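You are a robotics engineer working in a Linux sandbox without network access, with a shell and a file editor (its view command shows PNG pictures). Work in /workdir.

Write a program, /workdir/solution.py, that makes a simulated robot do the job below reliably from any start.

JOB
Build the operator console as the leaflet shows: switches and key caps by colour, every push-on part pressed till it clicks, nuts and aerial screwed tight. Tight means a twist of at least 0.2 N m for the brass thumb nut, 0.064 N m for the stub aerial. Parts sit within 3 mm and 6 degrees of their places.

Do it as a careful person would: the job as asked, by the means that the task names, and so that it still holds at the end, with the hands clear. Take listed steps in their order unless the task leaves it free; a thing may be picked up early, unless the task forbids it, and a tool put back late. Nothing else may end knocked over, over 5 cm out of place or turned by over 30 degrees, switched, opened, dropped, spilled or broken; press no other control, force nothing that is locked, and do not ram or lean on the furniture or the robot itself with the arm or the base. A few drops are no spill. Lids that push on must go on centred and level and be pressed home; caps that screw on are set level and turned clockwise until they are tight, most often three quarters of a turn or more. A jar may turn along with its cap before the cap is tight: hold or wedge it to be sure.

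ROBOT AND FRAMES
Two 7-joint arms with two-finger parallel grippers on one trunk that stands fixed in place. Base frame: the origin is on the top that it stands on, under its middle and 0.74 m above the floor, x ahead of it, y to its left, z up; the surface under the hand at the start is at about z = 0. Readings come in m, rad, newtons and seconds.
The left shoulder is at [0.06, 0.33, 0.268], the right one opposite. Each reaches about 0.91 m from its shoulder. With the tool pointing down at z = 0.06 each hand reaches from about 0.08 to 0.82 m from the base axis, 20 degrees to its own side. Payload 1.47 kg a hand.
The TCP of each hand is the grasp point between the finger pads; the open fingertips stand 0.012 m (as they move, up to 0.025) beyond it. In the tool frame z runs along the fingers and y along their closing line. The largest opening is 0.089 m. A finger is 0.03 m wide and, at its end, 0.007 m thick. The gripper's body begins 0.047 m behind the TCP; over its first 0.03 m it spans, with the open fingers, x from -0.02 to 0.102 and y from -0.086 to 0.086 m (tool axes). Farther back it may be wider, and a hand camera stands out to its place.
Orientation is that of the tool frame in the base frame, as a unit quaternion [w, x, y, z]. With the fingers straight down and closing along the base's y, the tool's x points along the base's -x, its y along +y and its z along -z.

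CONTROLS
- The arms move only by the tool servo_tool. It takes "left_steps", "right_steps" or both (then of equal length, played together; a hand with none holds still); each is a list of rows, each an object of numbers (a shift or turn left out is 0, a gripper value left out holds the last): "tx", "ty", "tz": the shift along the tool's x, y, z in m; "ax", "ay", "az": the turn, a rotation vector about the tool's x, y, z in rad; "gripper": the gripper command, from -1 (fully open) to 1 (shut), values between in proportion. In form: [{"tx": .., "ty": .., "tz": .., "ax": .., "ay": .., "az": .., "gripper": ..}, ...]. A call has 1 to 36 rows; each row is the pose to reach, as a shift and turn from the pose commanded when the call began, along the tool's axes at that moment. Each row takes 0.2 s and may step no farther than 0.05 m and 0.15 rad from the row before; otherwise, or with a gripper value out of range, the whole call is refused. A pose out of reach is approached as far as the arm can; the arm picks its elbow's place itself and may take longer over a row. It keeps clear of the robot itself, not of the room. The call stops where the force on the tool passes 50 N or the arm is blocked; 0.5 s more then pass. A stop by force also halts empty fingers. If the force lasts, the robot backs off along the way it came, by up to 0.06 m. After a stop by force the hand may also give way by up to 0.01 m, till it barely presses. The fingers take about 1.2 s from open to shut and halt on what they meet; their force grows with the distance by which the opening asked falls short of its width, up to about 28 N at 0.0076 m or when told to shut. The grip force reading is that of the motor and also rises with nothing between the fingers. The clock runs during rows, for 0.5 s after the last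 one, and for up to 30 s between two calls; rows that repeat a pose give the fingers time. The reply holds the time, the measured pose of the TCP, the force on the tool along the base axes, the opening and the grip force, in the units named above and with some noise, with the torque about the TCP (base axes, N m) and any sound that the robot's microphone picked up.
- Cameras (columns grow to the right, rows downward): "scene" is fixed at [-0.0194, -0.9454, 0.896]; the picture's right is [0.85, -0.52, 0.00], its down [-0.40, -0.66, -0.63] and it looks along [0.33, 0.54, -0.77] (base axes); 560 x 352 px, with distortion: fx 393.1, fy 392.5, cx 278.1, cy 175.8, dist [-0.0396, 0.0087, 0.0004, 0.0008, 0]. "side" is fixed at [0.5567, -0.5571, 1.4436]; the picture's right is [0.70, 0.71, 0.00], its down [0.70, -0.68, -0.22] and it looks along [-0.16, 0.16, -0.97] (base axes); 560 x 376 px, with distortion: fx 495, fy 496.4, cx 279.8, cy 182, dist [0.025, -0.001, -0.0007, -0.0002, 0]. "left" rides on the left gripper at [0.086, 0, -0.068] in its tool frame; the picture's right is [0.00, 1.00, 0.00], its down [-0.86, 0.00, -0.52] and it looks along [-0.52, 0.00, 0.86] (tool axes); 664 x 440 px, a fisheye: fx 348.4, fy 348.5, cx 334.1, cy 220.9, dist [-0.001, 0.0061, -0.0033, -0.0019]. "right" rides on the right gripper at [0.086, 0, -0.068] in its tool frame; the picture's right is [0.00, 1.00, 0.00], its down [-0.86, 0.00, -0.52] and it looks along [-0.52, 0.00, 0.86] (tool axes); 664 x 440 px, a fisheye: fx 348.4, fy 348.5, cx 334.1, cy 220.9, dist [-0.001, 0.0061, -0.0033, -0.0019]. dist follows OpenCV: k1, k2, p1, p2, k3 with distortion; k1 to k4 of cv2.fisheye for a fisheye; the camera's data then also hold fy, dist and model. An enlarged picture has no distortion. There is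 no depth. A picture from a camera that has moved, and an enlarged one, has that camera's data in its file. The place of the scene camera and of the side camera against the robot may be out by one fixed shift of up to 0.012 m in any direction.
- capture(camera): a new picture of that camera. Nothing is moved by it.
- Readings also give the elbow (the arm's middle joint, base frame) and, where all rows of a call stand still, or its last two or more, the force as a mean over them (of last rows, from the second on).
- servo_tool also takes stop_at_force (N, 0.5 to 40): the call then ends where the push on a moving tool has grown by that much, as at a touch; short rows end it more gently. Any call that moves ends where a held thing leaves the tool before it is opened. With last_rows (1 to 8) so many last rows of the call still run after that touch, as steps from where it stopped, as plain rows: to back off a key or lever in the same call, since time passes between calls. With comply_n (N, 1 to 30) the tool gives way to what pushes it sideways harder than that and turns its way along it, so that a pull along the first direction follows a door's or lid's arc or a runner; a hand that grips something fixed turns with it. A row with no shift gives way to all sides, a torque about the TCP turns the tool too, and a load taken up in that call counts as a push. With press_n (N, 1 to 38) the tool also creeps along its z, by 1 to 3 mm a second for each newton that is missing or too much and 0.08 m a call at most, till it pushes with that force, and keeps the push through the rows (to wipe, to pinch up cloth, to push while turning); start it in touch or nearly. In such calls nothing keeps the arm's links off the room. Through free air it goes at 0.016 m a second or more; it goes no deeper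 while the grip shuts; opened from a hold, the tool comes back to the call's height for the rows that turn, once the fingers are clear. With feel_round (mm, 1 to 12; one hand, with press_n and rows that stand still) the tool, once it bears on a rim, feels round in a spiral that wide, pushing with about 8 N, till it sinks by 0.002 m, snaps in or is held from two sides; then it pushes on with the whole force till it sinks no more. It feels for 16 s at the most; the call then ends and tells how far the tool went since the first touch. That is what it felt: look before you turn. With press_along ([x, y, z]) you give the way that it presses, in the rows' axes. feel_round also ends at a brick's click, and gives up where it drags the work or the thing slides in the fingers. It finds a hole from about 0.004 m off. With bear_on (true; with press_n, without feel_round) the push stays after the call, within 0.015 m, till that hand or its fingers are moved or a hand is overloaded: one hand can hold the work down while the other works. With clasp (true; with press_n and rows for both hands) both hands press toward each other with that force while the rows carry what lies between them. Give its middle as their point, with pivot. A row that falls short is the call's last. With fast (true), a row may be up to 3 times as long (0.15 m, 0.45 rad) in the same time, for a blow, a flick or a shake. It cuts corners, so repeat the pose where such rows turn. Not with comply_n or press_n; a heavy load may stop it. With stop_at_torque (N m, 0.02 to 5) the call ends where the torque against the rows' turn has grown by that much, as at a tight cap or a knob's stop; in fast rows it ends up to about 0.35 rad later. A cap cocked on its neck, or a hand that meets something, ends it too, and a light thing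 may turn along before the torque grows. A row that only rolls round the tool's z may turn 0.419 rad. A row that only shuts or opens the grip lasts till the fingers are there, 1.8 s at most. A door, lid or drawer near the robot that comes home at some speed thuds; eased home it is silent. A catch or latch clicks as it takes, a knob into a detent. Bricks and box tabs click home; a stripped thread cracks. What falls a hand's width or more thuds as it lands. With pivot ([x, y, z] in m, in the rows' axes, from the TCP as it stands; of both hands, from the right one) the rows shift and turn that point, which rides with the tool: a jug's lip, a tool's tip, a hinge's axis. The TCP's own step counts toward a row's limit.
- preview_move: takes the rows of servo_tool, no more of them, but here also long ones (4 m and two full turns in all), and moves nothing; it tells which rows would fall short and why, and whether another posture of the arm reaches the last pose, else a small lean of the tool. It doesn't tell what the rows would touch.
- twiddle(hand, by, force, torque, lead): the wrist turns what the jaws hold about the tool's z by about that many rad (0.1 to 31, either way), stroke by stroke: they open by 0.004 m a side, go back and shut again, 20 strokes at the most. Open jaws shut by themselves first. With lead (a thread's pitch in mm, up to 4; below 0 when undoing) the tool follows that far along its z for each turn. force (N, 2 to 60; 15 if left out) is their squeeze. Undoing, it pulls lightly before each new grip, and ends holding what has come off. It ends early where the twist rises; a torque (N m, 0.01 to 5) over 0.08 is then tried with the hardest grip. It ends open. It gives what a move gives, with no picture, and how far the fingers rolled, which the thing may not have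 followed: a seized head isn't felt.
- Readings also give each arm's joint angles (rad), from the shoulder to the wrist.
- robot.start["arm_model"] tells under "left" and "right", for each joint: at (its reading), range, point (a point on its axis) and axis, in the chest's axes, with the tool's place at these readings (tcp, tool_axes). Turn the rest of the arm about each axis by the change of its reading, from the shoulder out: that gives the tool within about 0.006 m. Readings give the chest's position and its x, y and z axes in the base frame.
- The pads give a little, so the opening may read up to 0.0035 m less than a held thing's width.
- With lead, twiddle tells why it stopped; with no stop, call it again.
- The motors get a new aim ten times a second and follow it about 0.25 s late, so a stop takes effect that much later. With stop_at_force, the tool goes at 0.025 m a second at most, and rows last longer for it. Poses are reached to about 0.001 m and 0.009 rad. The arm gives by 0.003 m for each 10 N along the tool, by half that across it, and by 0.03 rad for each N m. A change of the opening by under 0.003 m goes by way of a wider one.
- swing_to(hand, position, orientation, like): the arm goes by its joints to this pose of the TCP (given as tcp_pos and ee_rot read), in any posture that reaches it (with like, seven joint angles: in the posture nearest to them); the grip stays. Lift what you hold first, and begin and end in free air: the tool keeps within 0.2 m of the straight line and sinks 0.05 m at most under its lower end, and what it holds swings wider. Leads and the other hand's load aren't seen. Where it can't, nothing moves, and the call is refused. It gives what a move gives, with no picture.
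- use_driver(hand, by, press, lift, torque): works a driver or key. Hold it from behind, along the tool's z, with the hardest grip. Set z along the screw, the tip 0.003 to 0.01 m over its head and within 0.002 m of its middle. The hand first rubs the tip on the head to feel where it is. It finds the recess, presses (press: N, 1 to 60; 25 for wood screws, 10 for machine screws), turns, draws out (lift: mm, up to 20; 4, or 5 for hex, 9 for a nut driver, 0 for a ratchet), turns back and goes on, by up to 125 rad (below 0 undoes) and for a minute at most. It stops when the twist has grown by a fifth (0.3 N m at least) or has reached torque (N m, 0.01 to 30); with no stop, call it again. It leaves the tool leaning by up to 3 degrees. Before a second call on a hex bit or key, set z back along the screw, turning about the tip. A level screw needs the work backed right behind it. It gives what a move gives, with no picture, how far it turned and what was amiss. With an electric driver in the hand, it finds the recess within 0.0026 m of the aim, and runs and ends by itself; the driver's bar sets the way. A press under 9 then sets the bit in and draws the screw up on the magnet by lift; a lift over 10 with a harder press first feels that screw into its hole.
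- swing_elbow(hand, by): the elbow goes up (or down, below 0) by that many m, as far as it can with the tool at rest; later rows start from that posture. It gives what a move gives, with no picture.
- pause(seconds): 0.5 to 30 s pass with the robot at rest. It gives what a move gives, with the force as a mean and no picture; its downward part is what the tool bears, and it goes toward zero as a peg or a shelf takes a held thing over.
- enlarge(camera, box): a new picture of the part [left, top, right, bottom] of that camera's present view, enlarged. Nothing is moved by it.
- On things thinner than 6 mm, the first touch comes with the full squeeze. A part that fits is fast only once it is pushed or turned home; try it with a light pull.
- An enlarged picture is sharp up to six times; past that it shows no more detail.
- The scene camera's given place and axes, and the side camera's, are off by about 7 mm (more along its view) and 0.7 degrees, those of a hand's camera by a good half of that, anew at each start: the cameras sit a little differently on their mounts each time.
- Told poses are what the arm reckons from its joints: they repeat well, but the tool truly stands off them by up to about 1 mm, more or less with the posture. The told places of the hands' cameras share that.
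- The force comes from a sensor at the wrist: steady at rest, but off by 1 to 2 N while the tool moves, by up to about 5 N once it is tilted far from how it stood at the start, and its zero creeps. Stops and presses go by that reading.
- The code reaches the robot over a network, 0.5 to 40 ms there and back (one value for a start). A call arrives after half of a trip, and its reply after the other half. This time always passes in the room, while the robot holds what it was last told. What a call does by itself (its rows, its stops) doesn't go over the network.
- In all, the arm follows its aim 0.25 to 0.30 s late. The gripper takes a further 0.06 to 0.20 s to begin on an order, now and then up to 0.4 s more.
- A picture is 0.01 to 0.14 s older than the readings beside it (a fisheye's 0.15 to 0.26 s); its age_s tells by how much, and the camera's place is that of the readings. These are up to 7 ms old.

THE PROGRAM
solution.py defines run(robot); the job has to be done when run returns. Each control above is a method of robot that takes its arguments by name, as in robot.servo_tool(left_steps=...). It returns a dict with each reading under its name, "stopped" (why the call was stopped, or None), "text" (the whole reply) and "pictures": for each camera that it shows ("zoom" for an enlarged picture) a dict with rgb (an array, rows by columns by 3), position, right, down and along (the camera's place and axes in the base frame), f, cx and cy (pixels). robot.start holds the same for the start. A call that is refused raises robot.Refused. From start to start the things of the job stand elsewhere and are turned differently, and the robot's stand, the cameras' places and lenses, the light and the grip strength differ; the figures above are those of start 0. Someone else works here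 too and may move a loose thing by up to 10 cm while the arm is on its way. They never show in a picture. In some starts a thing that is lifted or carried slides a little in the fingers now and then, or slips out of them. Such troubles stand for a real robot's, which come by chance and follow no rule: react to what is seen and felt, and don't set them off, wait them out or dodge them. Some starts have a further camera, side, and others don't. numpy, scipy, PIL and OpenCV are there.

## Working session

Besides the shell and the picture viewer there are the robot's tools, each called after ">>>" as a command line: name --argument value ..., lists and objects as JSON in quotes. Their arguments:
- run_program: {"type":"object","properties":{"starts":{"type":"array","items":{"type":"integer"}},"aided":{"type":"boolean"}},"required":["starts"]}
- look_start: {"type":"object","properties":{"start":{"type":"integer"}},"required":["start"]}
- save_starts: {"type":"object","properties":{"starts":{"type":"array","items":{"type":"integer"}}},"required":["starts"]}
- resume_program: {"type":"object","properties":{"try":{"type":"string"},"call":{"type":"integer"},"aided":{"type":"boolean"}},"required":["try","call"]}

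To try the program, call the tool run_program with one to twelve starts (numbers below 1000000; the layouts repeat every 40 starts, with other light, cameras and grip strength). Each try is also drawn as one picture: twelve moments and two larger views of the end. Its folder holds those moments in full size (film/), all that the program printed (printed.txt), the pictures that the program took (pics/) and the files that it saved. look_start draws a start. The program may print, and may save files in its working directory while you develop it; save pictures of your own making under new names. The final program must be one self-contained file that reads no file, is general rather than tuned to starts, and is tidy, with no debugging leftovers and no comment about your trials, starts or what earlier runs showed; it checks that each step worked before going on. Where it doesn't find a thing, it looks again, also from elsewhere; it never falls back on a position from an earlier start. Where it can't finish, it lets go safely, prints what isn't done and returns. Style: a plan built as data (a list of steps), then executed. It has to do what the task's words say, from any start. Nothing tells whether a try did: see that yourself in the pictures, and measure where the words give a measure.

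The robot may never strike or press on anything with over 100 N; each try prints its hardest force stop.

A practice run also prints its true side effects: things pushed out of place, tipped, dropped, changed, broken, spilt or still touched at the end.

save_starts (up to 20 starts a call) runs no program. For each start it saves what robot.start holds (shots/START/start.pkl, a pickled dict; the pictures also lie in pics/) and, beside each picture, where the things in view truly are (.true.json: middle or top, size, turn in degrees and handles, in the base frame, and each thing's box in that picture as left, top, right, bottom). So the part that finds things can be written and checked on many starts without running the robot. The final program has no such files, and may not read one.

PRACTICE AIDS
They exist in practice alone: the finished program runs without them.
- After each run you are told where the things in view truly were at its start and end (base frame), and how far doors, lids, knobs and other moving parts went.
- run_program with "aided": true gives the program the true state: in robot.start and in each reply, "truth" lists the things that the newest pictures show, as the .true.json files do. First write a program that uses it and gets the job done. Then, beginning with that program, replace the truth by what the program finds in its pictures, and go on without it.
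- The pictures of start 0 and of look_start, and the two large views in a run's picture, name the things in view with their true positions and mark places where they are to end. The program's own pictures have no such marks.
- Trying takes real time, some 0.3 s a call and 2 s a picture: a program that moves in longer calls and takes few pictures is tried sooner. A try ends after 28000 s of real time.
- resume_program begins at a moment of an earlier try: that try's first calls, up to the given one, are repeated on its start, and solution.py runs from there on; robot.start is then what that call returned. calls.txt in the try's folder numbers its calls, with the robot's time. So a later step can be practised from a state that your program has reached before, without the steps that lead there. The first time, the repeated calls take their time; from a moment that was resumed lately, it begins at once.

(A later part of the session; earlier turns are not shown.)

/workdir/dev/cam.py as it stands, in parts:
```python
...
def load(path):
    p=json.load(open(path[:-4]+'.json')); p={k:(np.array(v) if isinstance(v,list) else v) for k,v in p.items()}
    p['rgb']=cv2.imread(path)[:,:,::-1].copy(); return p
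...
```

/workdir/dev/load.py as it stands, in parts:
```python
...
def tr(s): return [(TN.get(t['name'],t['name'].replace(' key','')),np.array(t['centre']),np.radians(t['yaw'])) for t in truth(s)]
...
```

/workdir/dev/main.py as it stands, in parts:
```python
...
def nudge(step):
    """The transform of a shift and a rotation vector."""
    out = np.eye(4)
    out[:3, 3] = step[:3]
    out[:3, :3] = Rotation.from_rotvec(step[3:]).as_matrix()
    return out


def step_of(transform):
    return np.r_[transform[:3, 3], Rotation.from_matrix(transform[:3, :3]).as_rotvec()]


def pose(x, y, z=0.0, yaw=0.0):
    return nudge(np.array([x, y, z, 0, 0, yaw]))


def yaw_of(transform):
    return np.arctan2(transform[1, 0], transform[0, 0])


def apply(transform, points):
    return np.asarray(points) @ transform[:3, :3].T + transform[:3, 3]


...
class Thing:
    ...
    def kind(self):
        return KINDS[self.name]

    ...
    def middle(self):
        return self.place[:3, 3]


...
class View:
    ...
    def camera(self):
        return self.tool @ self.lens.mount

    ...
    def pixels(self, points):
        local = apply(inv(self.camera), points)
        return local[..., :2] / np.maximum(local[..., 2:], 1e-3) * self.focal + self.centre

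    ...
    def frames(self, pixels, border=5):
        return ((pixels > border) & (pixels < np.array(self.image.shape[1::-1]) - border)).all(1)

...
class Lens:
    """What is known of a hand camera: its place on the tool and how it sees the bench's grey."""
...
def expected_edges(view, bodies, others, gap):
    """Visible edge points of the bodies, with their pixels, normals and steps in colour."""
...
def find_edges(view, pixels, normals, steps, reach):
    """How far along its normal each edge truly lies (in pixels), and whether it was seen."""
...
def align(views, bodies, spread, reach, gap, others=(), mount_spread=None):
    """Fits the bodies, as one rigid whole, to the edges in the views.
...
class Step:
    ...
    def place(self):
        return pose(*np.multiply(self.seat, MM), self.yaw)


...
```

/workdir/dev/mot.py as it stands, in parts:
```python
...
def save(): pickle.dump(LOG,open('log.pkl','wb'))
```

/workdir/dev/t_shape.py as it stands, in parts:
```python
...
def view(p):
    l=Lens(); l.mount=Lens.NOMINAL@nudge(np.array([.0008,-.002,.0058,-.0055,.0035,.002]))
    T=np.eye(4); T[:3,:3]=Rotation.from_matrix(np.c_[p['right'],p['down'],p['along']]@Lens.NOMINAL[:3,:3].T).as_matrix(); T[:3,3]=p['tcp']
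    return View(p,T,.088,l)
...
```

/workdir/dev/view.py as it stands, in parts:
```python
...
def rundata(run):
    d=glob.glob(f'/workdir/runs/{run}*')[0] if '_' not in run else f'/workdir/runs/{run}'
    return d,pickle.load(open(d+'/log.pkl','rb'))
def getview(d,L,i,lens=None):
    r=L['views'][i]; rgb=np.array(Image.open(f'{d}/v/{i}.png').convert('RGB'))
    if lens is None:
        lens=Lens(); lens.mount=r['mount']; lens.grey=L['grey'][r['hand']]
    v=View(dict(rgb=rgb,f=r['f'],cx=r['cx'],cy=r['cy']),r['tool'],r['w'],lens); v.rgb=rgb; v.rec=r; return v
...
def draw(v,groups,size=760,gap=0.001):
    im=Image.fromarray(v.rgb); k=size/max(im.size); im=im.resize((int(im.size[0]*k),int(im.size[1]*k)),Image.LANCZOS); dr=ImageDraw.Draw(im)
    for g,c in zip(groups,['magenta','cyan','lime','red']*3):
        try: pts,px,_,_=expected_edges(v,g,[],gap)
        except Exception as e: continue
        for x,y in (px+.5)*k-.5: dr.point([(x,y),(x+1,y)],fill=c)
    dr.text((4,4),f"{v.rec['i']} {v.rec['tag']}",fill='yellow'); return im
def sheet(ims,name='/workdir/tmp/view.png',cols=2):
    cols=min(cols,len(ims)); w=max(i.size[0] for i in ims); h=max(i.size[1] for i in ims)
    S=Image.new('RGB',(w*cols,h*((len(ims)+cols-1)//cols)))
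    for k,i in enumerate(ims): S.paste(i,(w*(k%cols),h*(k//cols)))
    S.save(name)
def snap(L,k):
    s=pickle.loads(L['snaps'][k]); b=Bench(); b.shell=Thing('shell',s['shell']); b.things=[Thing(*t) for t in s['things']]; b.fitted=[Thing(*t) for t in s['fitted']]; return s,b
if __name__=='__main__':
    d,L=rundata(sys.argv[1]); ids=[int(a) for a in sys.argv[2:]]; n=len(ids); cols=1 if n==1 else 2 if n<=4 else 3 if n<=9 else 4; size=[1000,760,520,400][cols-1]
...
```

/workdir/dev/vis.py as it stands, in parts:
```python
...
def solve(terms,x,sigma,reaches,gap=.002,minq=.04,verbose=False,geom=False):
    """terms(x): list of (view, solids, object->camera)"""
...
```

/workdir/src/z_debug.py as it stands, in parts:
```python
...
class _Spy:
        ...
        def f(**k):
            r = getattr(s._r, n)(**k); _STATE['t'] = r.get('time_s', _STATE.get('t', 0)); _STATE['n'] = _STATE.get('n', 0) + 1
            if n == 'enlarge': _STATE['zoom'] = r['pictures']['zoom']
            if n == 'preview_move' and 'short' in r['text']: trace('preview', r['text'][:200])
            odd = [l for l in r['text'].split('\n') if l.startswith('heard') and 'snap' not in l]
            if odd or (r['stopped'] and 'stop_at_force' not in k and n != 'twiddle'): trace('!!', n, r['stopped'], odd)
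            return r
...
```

View /workdir/tmp/view.png

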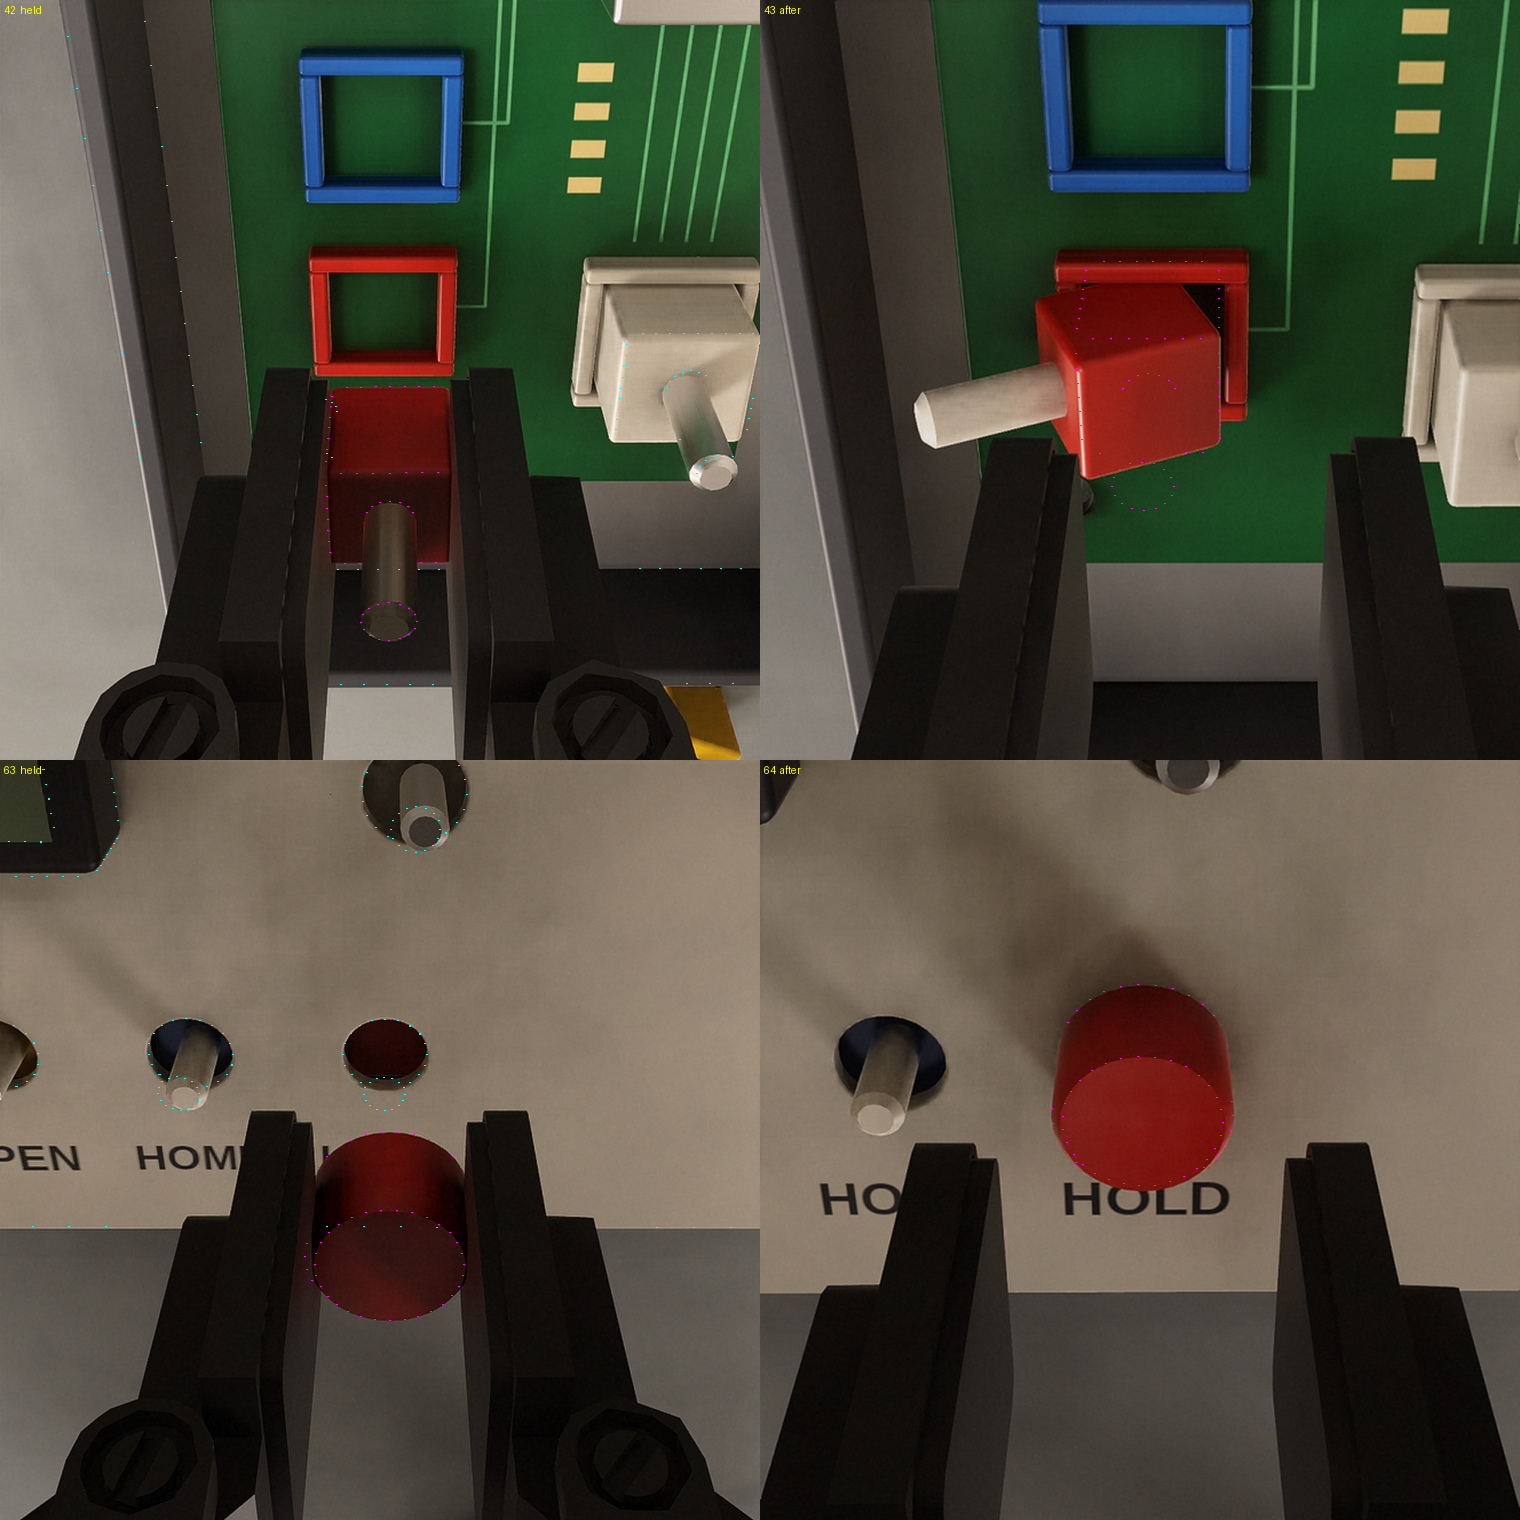

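```bash
cd /workdir/dev; cat > ba.py <<'E'
from view import *
def ba(views,things,reach=0.006,gap=0.003,its=6,end=0.0005,fixed=False,verbose=True):
    lenses=list({id(v.lens):v.lens for v in views}.values()); n=3*len(things)+6*len(lenses)
    for span in np.geomspace(reach,end,its):
        R=[];O=[];Wd=[];tags=[]
        for vi,v in enumerate(views):
            for ti,t in enumerate(things):
                if not v.frames(v.pixels(t.middle[None]),-150 if t.kind.large else 20)[0] or apply(inv(v.camera),t.middle)[2]<0.03: continue
                pts,px,nr,st=expected_edges(v,[t.body],[o.body for o in things if o.kind.large and o is not t],gap if t.kind.large else gap/2)
                if len(pts)<8: continue
                seen=apply(inv(v.camera),pts); sc=v.focal/seen[:,2]; w=max(1.5,span*np.median(sc)); off,f=find_edges(v,px,nr,st,w)
                pull=np.c_[nr,-(nr*seen[:,:2]).sum(1)/seen[:,2]]*sc[:,None]; drag=pull@v.camera[:3,:3].T@t.place[:3,:3]
                r=np.zeros((len(pts),n)); r[:,3*ti:3*ti+2]=drag[:,:2]; r[:,3*ti+2]=np.cross(apply(inv(t.place),pts),drag)[:,2]
                k=3*len(things)+6*lenses.index(v.lens); r[:,k:k+6]=np.c_[-pull,-np.cross(seen,pull)]
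                R.append(r[f]/sc[f,None]);O.append(off[f]/sc[f]);Wd.append(w/sc[f]);tags.append(np.tile([vi,ti],(f.sum(),1)))
        R=np.vstack(R);O=np.concatenate(O);Wd=np.concatenate(Wd);tags=np.vstack(tags); ch=np.zeros(n)
        pr=np.r_[np.tile([1e-5,1e-5,.1] if fixed else [.01,.01,.1],len(things)),np.full(6*len(lenses),.01)]**-2.
        for k in range(6):
            e=(O-R@ch)/np.maximum(0.0003,Wd/(1.5+k)); w=1/(1+e**2)**2/0.0005**2
            ch=np.linalg.solve(R.T@(R*w[:,None])+np.diag(pr),R.T@(w*O))
        for ti,t in enumerate(things): t.place=t.place@pose(ch[3*ti],ch[3*ti+1],0,ch[3*ti+2])
        for li,l in enumerate(lenses): l.mount=l.mount@nudge(ch[3*len(things)+6*li:][:6])
    return np.median(np.abs(O-R@ch))
def fm(l): s=step_of(inv(Lens.NOMINAL)@l.mount)*1000; return f'{s[:3].round(1)} {s[3:].round(0)}'
def setup(run,n=None):
    d,L=rundata(run); s,b=snap(L,0); lens={}
    for h,(m,g) in zip(('right','left'),s['lens']): lens[h]=Lens(); lens[h].mount=m.copy(); lens[h].grey=g
    n=n or max(r['i'] for r in L['views'] if r['t']<=L['views'][9]['t']+70 and r['tool'][2,3]>0.115 and r['i']<21)+1
    V=[getview(d,L,i,lens[L['views'][i]['hand']]) for i in range(n)]
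    b.shell.place=pose(*b.shell.middle[:2],0,yaw_of(b.shell.place))
    return d,L,b,lens,V
if __name__=='__main__':
    for run in sys.argv[1:]:
        d,L,b,lens,V=setup(run,18); T=tr(int(run.split('start')[1]))
        print(run,'was',fm(lens['right']),'|',fm(lens['left']))
        things=[b.shell]+[t for t in b.things if t.name not in('clutter','leaflet','ball') and t.score>.6]
        res=ba(V,things); print('  ba ',fm(lens['right']),'|',fm(lens['left']),round(res*1000,2))
        E=[]
        for t in things:
            c=[p for nme,p,y in T if nme==t.name and norm(p[:2]-t.middle[:2])<.02]
            if c: E.append((t.middle[:2]-c[0][:2])*1000)
        print('  err mean',np.mean(E,0).round(1),'sd',np.std(E,0).round(1))
        pickle.dump({h:l.mount for h,l in lens.items()},open(d+'/ba.pkl','wb'))
        for v in V:
            t=min(things[:1]+[t for t in things if t.kind.large],key=lambda t:norm(t.middle[:2]-v.rec['point'][:2]))
            if v.rec['i']>=10:
                pl,ag=align([v],[t.body],[.002]*3+[.01]*3,0.002,0.002); s=step_of(inv(t.place)@pl)*1000
                print('    ',v.rec['i'],v.rec['hand'],t.name,round(ag,2),s[:3].round(1),s[3:].round(0))
E
export OMP_NUM_THREADS=1; (timeout 500 python3 ba.py 014_start0 015_start3 > ../tmp/a.txt &  timeout 500 python3 ba.py 015_start0 015_start12 > ../tmp/b.txt; wait); cat ../tmp/a.txt ../tmp/b.txt
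```

```text
014_start0 was [ 0.2 -3.4  6.6] [-7.  5.  5.] | [-4.9 -2.1 -3.7] [-4.  4. -1.]
  ba  [-0.1 -3.2  6. ] [-9.  9. -1.] | [-4.8 -2.1 -4.1] [-4.  3.  5.] 0.34
  err mean [-0.1  0.3] sd [1.1 0.5]
     10 left plate 0.99 [ 0.   0.  -0.3] [1. 1. 2.]
     11 left plate 0.98 [ 0.1 -0.1 -0. ] [-2.  3. -1.]
     12 left plate 0.99 [-0.1  0.   0.1] [ 1. -1. -0.]
     13 right shell 0.92 [ 0.5  0.6 -0.1] [1. 9. 6.]
     14 right shell 0.82 [-0.2 -0.4 -0.7] [-5.  5.  1.]
     15 right shell 0.86 [ 0.1  0.  -0. ] [-1.  0.  1.]
     16 right shell 0.86 [0.6 0.3 0.3] [ 4. -2. -0.]
     17 right shell 0.9 [-0.  -1.  -0.3] [ 1.  4. -0.]
015_start3 was [-2.1 -1.   1.1] [-1.  4. -3.] | [-2.2 -3.8 -1.2] [-6.  6. 16.]
  ba  [-1.8 -1.8  2.1] [-3.  1.  8.] | [-0.4 -1.5 -1.3] [0. 0. 8.] 0.34
  err mean [ 0.2 -0.1] sd [0.7 0.5]
     10 left shell 0.81 [ 0.1  0.  -0.1] [ 1. -0.  1.]
     11 left shell 0.84 [-0.5  0.2  0.3] [ 3. -1. -1.]
     12 left shell 0.85 [ 0.2 -1.1  0. ] [ 1. -0. -1.]
     13 left shell 0.82 [-0.1  0.3  0.1] [2. 1. 0.]
     14 right shell 0.89 [-0.3 -0.3 -0.5] [-1.  3.  1.]
     15 right shell 0.85 [-0.   0.4  0. ] [-3. -2. -2.]
     16 right shell 0.78 [0.1 0.  0.1] [ 1. -5.  0.]
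     17 right shell 0.85 [-0.2 -0.2 -0.1] [ 4. -7. -1.]
015_start0 was [ 2.  -4.1  6.4] [-10.  -1.   8.] | [-7.4 -1.6 -3. ] [ -2.  18. -26.]
  ba  [ 0.6 -3.2  6.4] [-10.   7.  -1.] | [-3.7 -2.4 -4.5] [-6. -0.  2.] 0.33
  err mean [-0.3  0.4] sd [1.1 0.9]
     10 left plate 0.99 [-0.   0.1  0.1] [ 2. -4.  0.]
     11 left plate 0.98 [-0.5 -0.5  0.5] [ 1.  1. -3.]
     12 left plate 0.99 [-0.1  0.1  0.1] [-1.  2. -3.]
     13 right shell 0.91 [-1.2  1.4 -0.8] [ 4. 10.  4.]
     14 right shell 0.81 [-0.3 -0.1 -0.9] [-4.  6.  1.]
     15 right shell 0.83 [ 0.3  0.  -0.3] [-3.  2. -0.]
     16 right shell 0.85 [ 0.6  0.2 -0.4] [ 1. -4. -2.]
     17 right shell 0.9 [ 0.  -0.  -0.3] [ 1.  3. -1.]
015_start12 was [ 1.8 -0.7 -4.6] [ 3. -0.  1.] | [1.  2.7 1.6] [-3.  6.  4.]
  ba  [ 0.6 -1.5 -5.1] [-2.  4.  4.] | [2.4 2.2 2.2] [-4. -1.  9.] 0.3
  err mean [0.3 0.6] sd [0.7 0.5]
     10 left shell 0.85 [ 0.8  0.1 -0. ] [4. 2. 5.]
     11 left shell 0.88 [0.3 0.1 0.1] [4. 3. 2.]
     12 left shell 0.87 [ 0.8 -0.1 -0.4] [-0.  1.  2.]
     13 right shell 0.89 [ 0.   0.4 -0.3] [ 3. 11.  3.]
     14 right shell 0.87 [-0.3 -0.2 -0.5] [-3.  7. -0.]
     15 right shell 0.86 [ 0.3 -0.2 -0.5] [ 0. -2.  2.]
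     16 right shell 0.87 [ 0.   0.1 -0.3] [ 5. -5. -2.]
     17 right shell 0.92 [-0.3 -0.1 -0.5] [ 4.  2. -3.]
```

```bash
cd /workdir/dev; cat t_shape.py | head -50; python3 - <<'E'
from ba import *
d,L,b,lens,V=setup('015_start12',18)
m=pickle.load(open(d+'/ba.pkl','rb'))
for h in m: lens[h].mount=m[h]
ims=[]
for i in (15,18):
    v=getview(d,L,i,lens['right']); pl,ag=align([v],[b.shell.body],[.002]*3+[.01]*3,0.003,0.002)
    v.rgb=(255*(v.rgb/255.)**.55).astype(np.uint8)
    ims.append(draw(v,[[(b.shell.kind.solids,pl)]],1500,0.002))
ims[0].save('/workdir/tmp/view.png')
E
```

```text
from load import *
from scipy.optimize import least_squares
L=pickle.load(open('/workdir/runs/007_start0/log.pkl','rb'))
def view(p):
    l=Lens(); l.mount=Lens.NOMINAL@nudge(np.array([.0008,-.002,.0058,-.0055,.0035,.002]))
    T=np.eye(4); T[:3,:3]=Rotation.from_matrix(np.c_[p['right'],p['down'],p['along']]@Lens.NOMINAL[:3,:3].T).as_matrix(); T[:3,3]=p['tcp']
    return View(p,T,.088,l)
def run(idx,prof,x0,test):
    R=[];c0=[]
    for i in idx:
        v=view(L[i]); m=test(v.image).astype(np.uint8); n,lab,st,ce=cv2.connectedComponentsWithStats(m); k=1+np.argmax(st[1:,4]*(norm(ce[1:]-332,axis=1)<200))
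        c=max(cv2.findContours((lab==k).astype(np.uint8),cv2.RETR_EXTERNAL,cv2.CHAIN_APPROX_NONE)[0],key=len)[::6,0].astype(float)
        r=v.rays(c); R.append((v.eye,r/-r[:,2:])); c0.append(v.eye[:2]+R[-1][1].mean(0)[:2]*(v.eye[2]-x0[0]/2000))
    def res(x):
        zs,ds=prof(x[2+2*len(idx):]); z=np.concatenate([np.linspace(a,b,25) for a,b in zip(zs,zs[1:])])/1000; rad=np.concatenate([np.linspace(a,b,25) for a,b in zip(ds,ds[1:])])/2000; out=[]
        for j,(e,r) in enumerate(R):
            P=e[:2]+r[:,None,:2]*(e[2]-z)[None,:,None]-x[:2]/1000-x[2+2*j:4+2*j]/1000
            out.append((norm(P,axis=-1)-rad).min(1)*1000)
        return np.r_[np.concatenate(out),x[2:2+2*len(idx)]*.7,(x[2+2*len(idx):]-x0)*.02]
    s=least_squares(res,np.r_[np.mean(c0,0)*1000,np.zeros(2*len(idx)),x0],loss='soft_l1',f_scale=.1); print(s.x[:2+2*len(idx)].round(1)); print([np.round(a,1) for a in prof(s.x[2+2*len(idx):])],np.median(np.abs(s.fun)))
dark=lambda im:im.mean(-1)<.45*np.median(im.mean(-1))
run((6,7,8),lambda x:([0,x[1],x[2],x[3],x[0]],[x[4],x[4],x[5],x[6],x[7]]),np.array([50,17,19,46,15,13,11.5,8.]),dark)
run((15,16,17),lambda x:([0,x[1],x[2],x[3],x[0]],[x[4],x[4],x[5],x[6],x[7]]),np.array([37,12,16,32,15,23.5,25,19.]),dark)
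run((21,22,23),lambda x:([0,x[1],x[1]+.01,x[0]],[x[2],x[2],x[3],x[3]]),np.array([16,4,18,25.3]),lambda im:(im[...,0]-im[...,2])>.35*im[...,0]+3)
```

View /workdir/tmp/view.png

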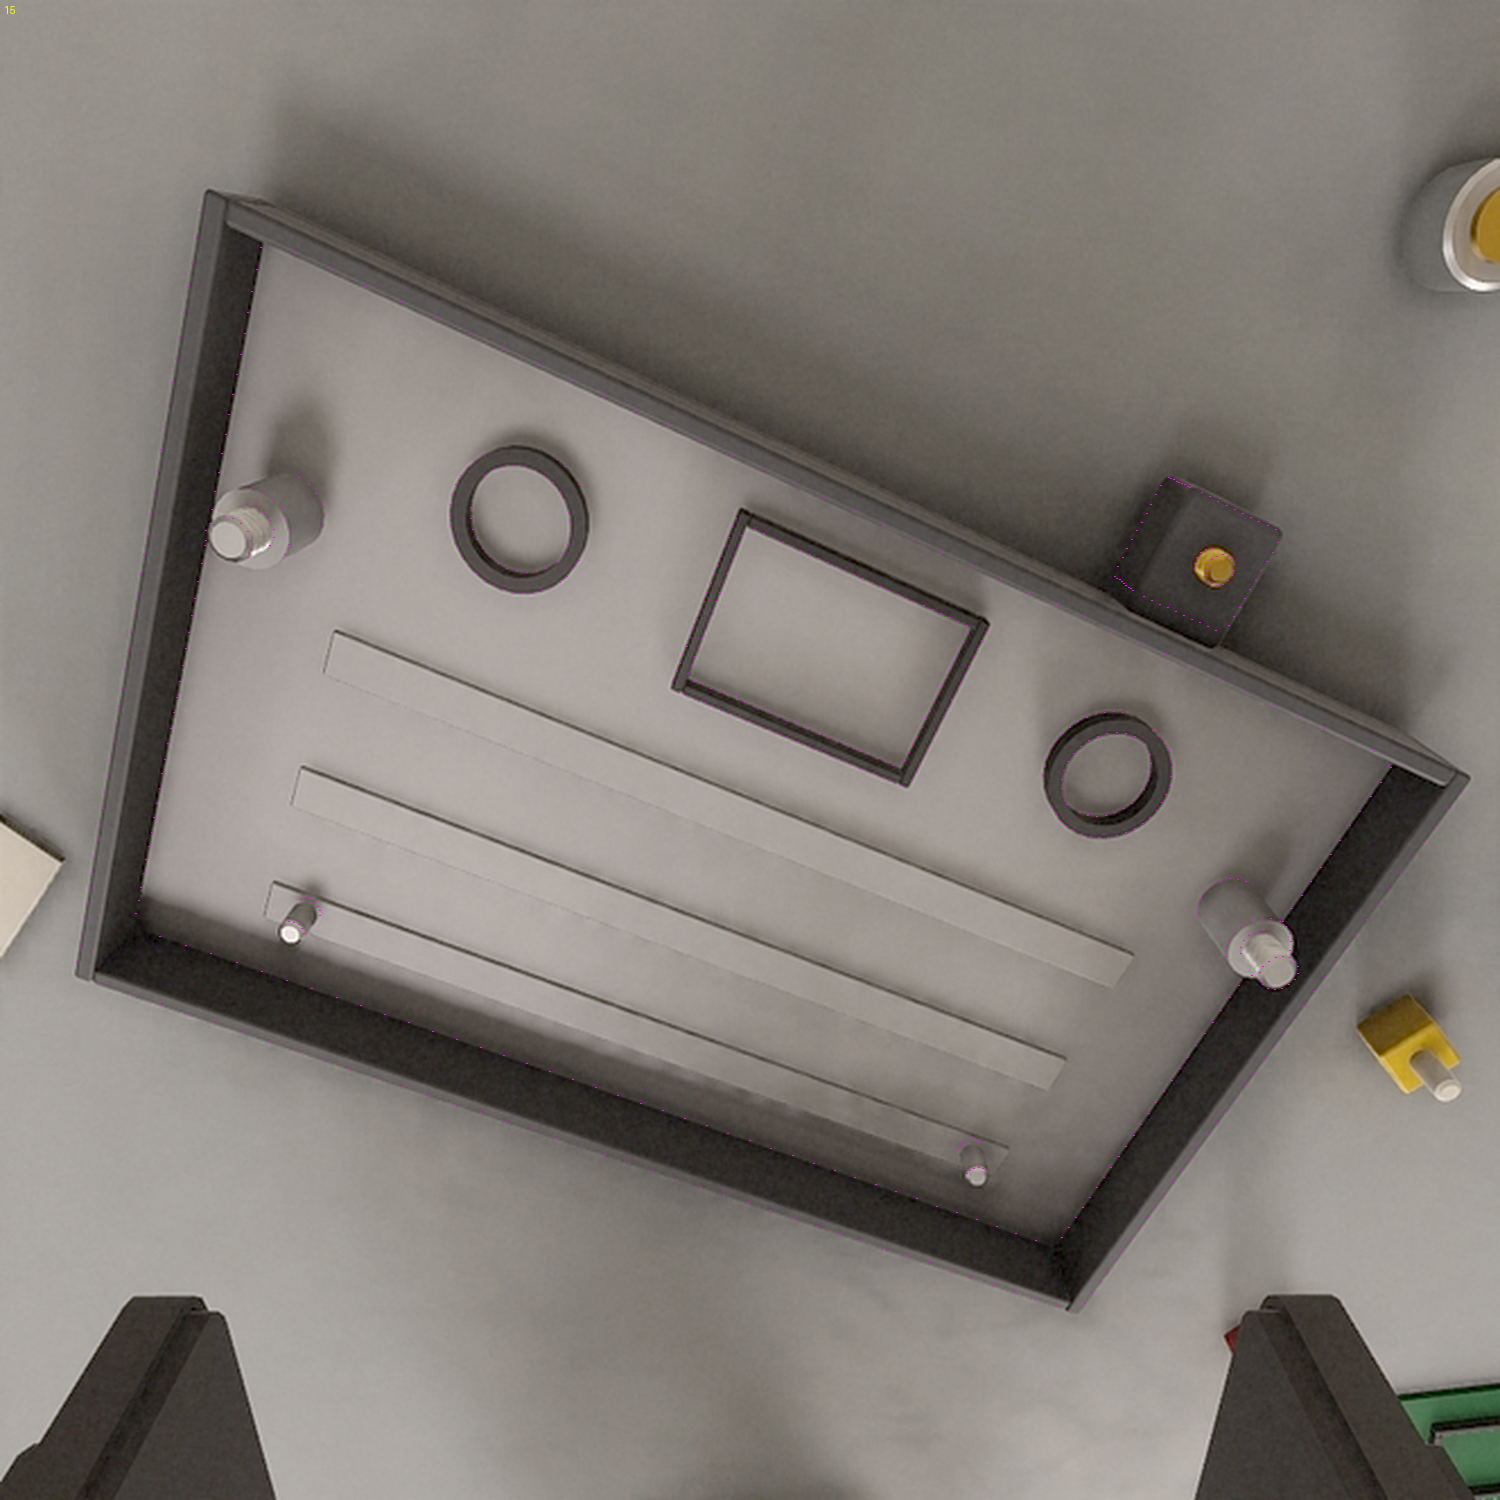

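```bash
cd /workdir/dev; grep -n "MISHAP\|observe" ../runs/015_start0/log.txt | cut -c1-90 | grep -v "pick M" | head -30 | tr '\n' ';'; python3 - <<'E'
from view import *
ims=[]
for run,ids in (('015_start0',(19,21,24,26,71,73,78)),('015_start3',(22,)),('015_start10',(37,51,200,201))):
    d,L=rundata(run)
    for i in ids:
        v=getview(d,L,i); v.rec['tag']=run[4:]; ims.append(draw(v,[],400))
sheet(ims,cols=4)
E
```

```text
9:[87/170] observe [0.624, -0.65] v18;10:[91/175] observe [0.64, -0.05] v19;14:[112/217] measure MISHAP the motor is not where it was;17:[116/223] measure MISHAP the motor is not where it was;20:[120/230] observe [0.418, -0.108] v22;25:[137/256] measure MISHAP the motor is not where it was;28:[140/262] observe [0.413, -0.117] v25;29:[144/271] measure MISHAP the motor is not where it was;32:[148/276] observe [0.449, -0.046] v27;33:[153/285] measure MISHAP the motor is not where it was;219:[859/1592] measure MISHAP the knob is not where it was;223:[869/1607] measure MISHAP the knob is not where it was;228:[879/1621] observe [0.257, 0.377] v73;229:[885/1632] measure MISHAP the knob is not where it was;244:[924/2105] set_down MISHAP there is no room to put the aerial down;245:[924/2485] set_down MISHAP there is no room to put the aerial down;
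```

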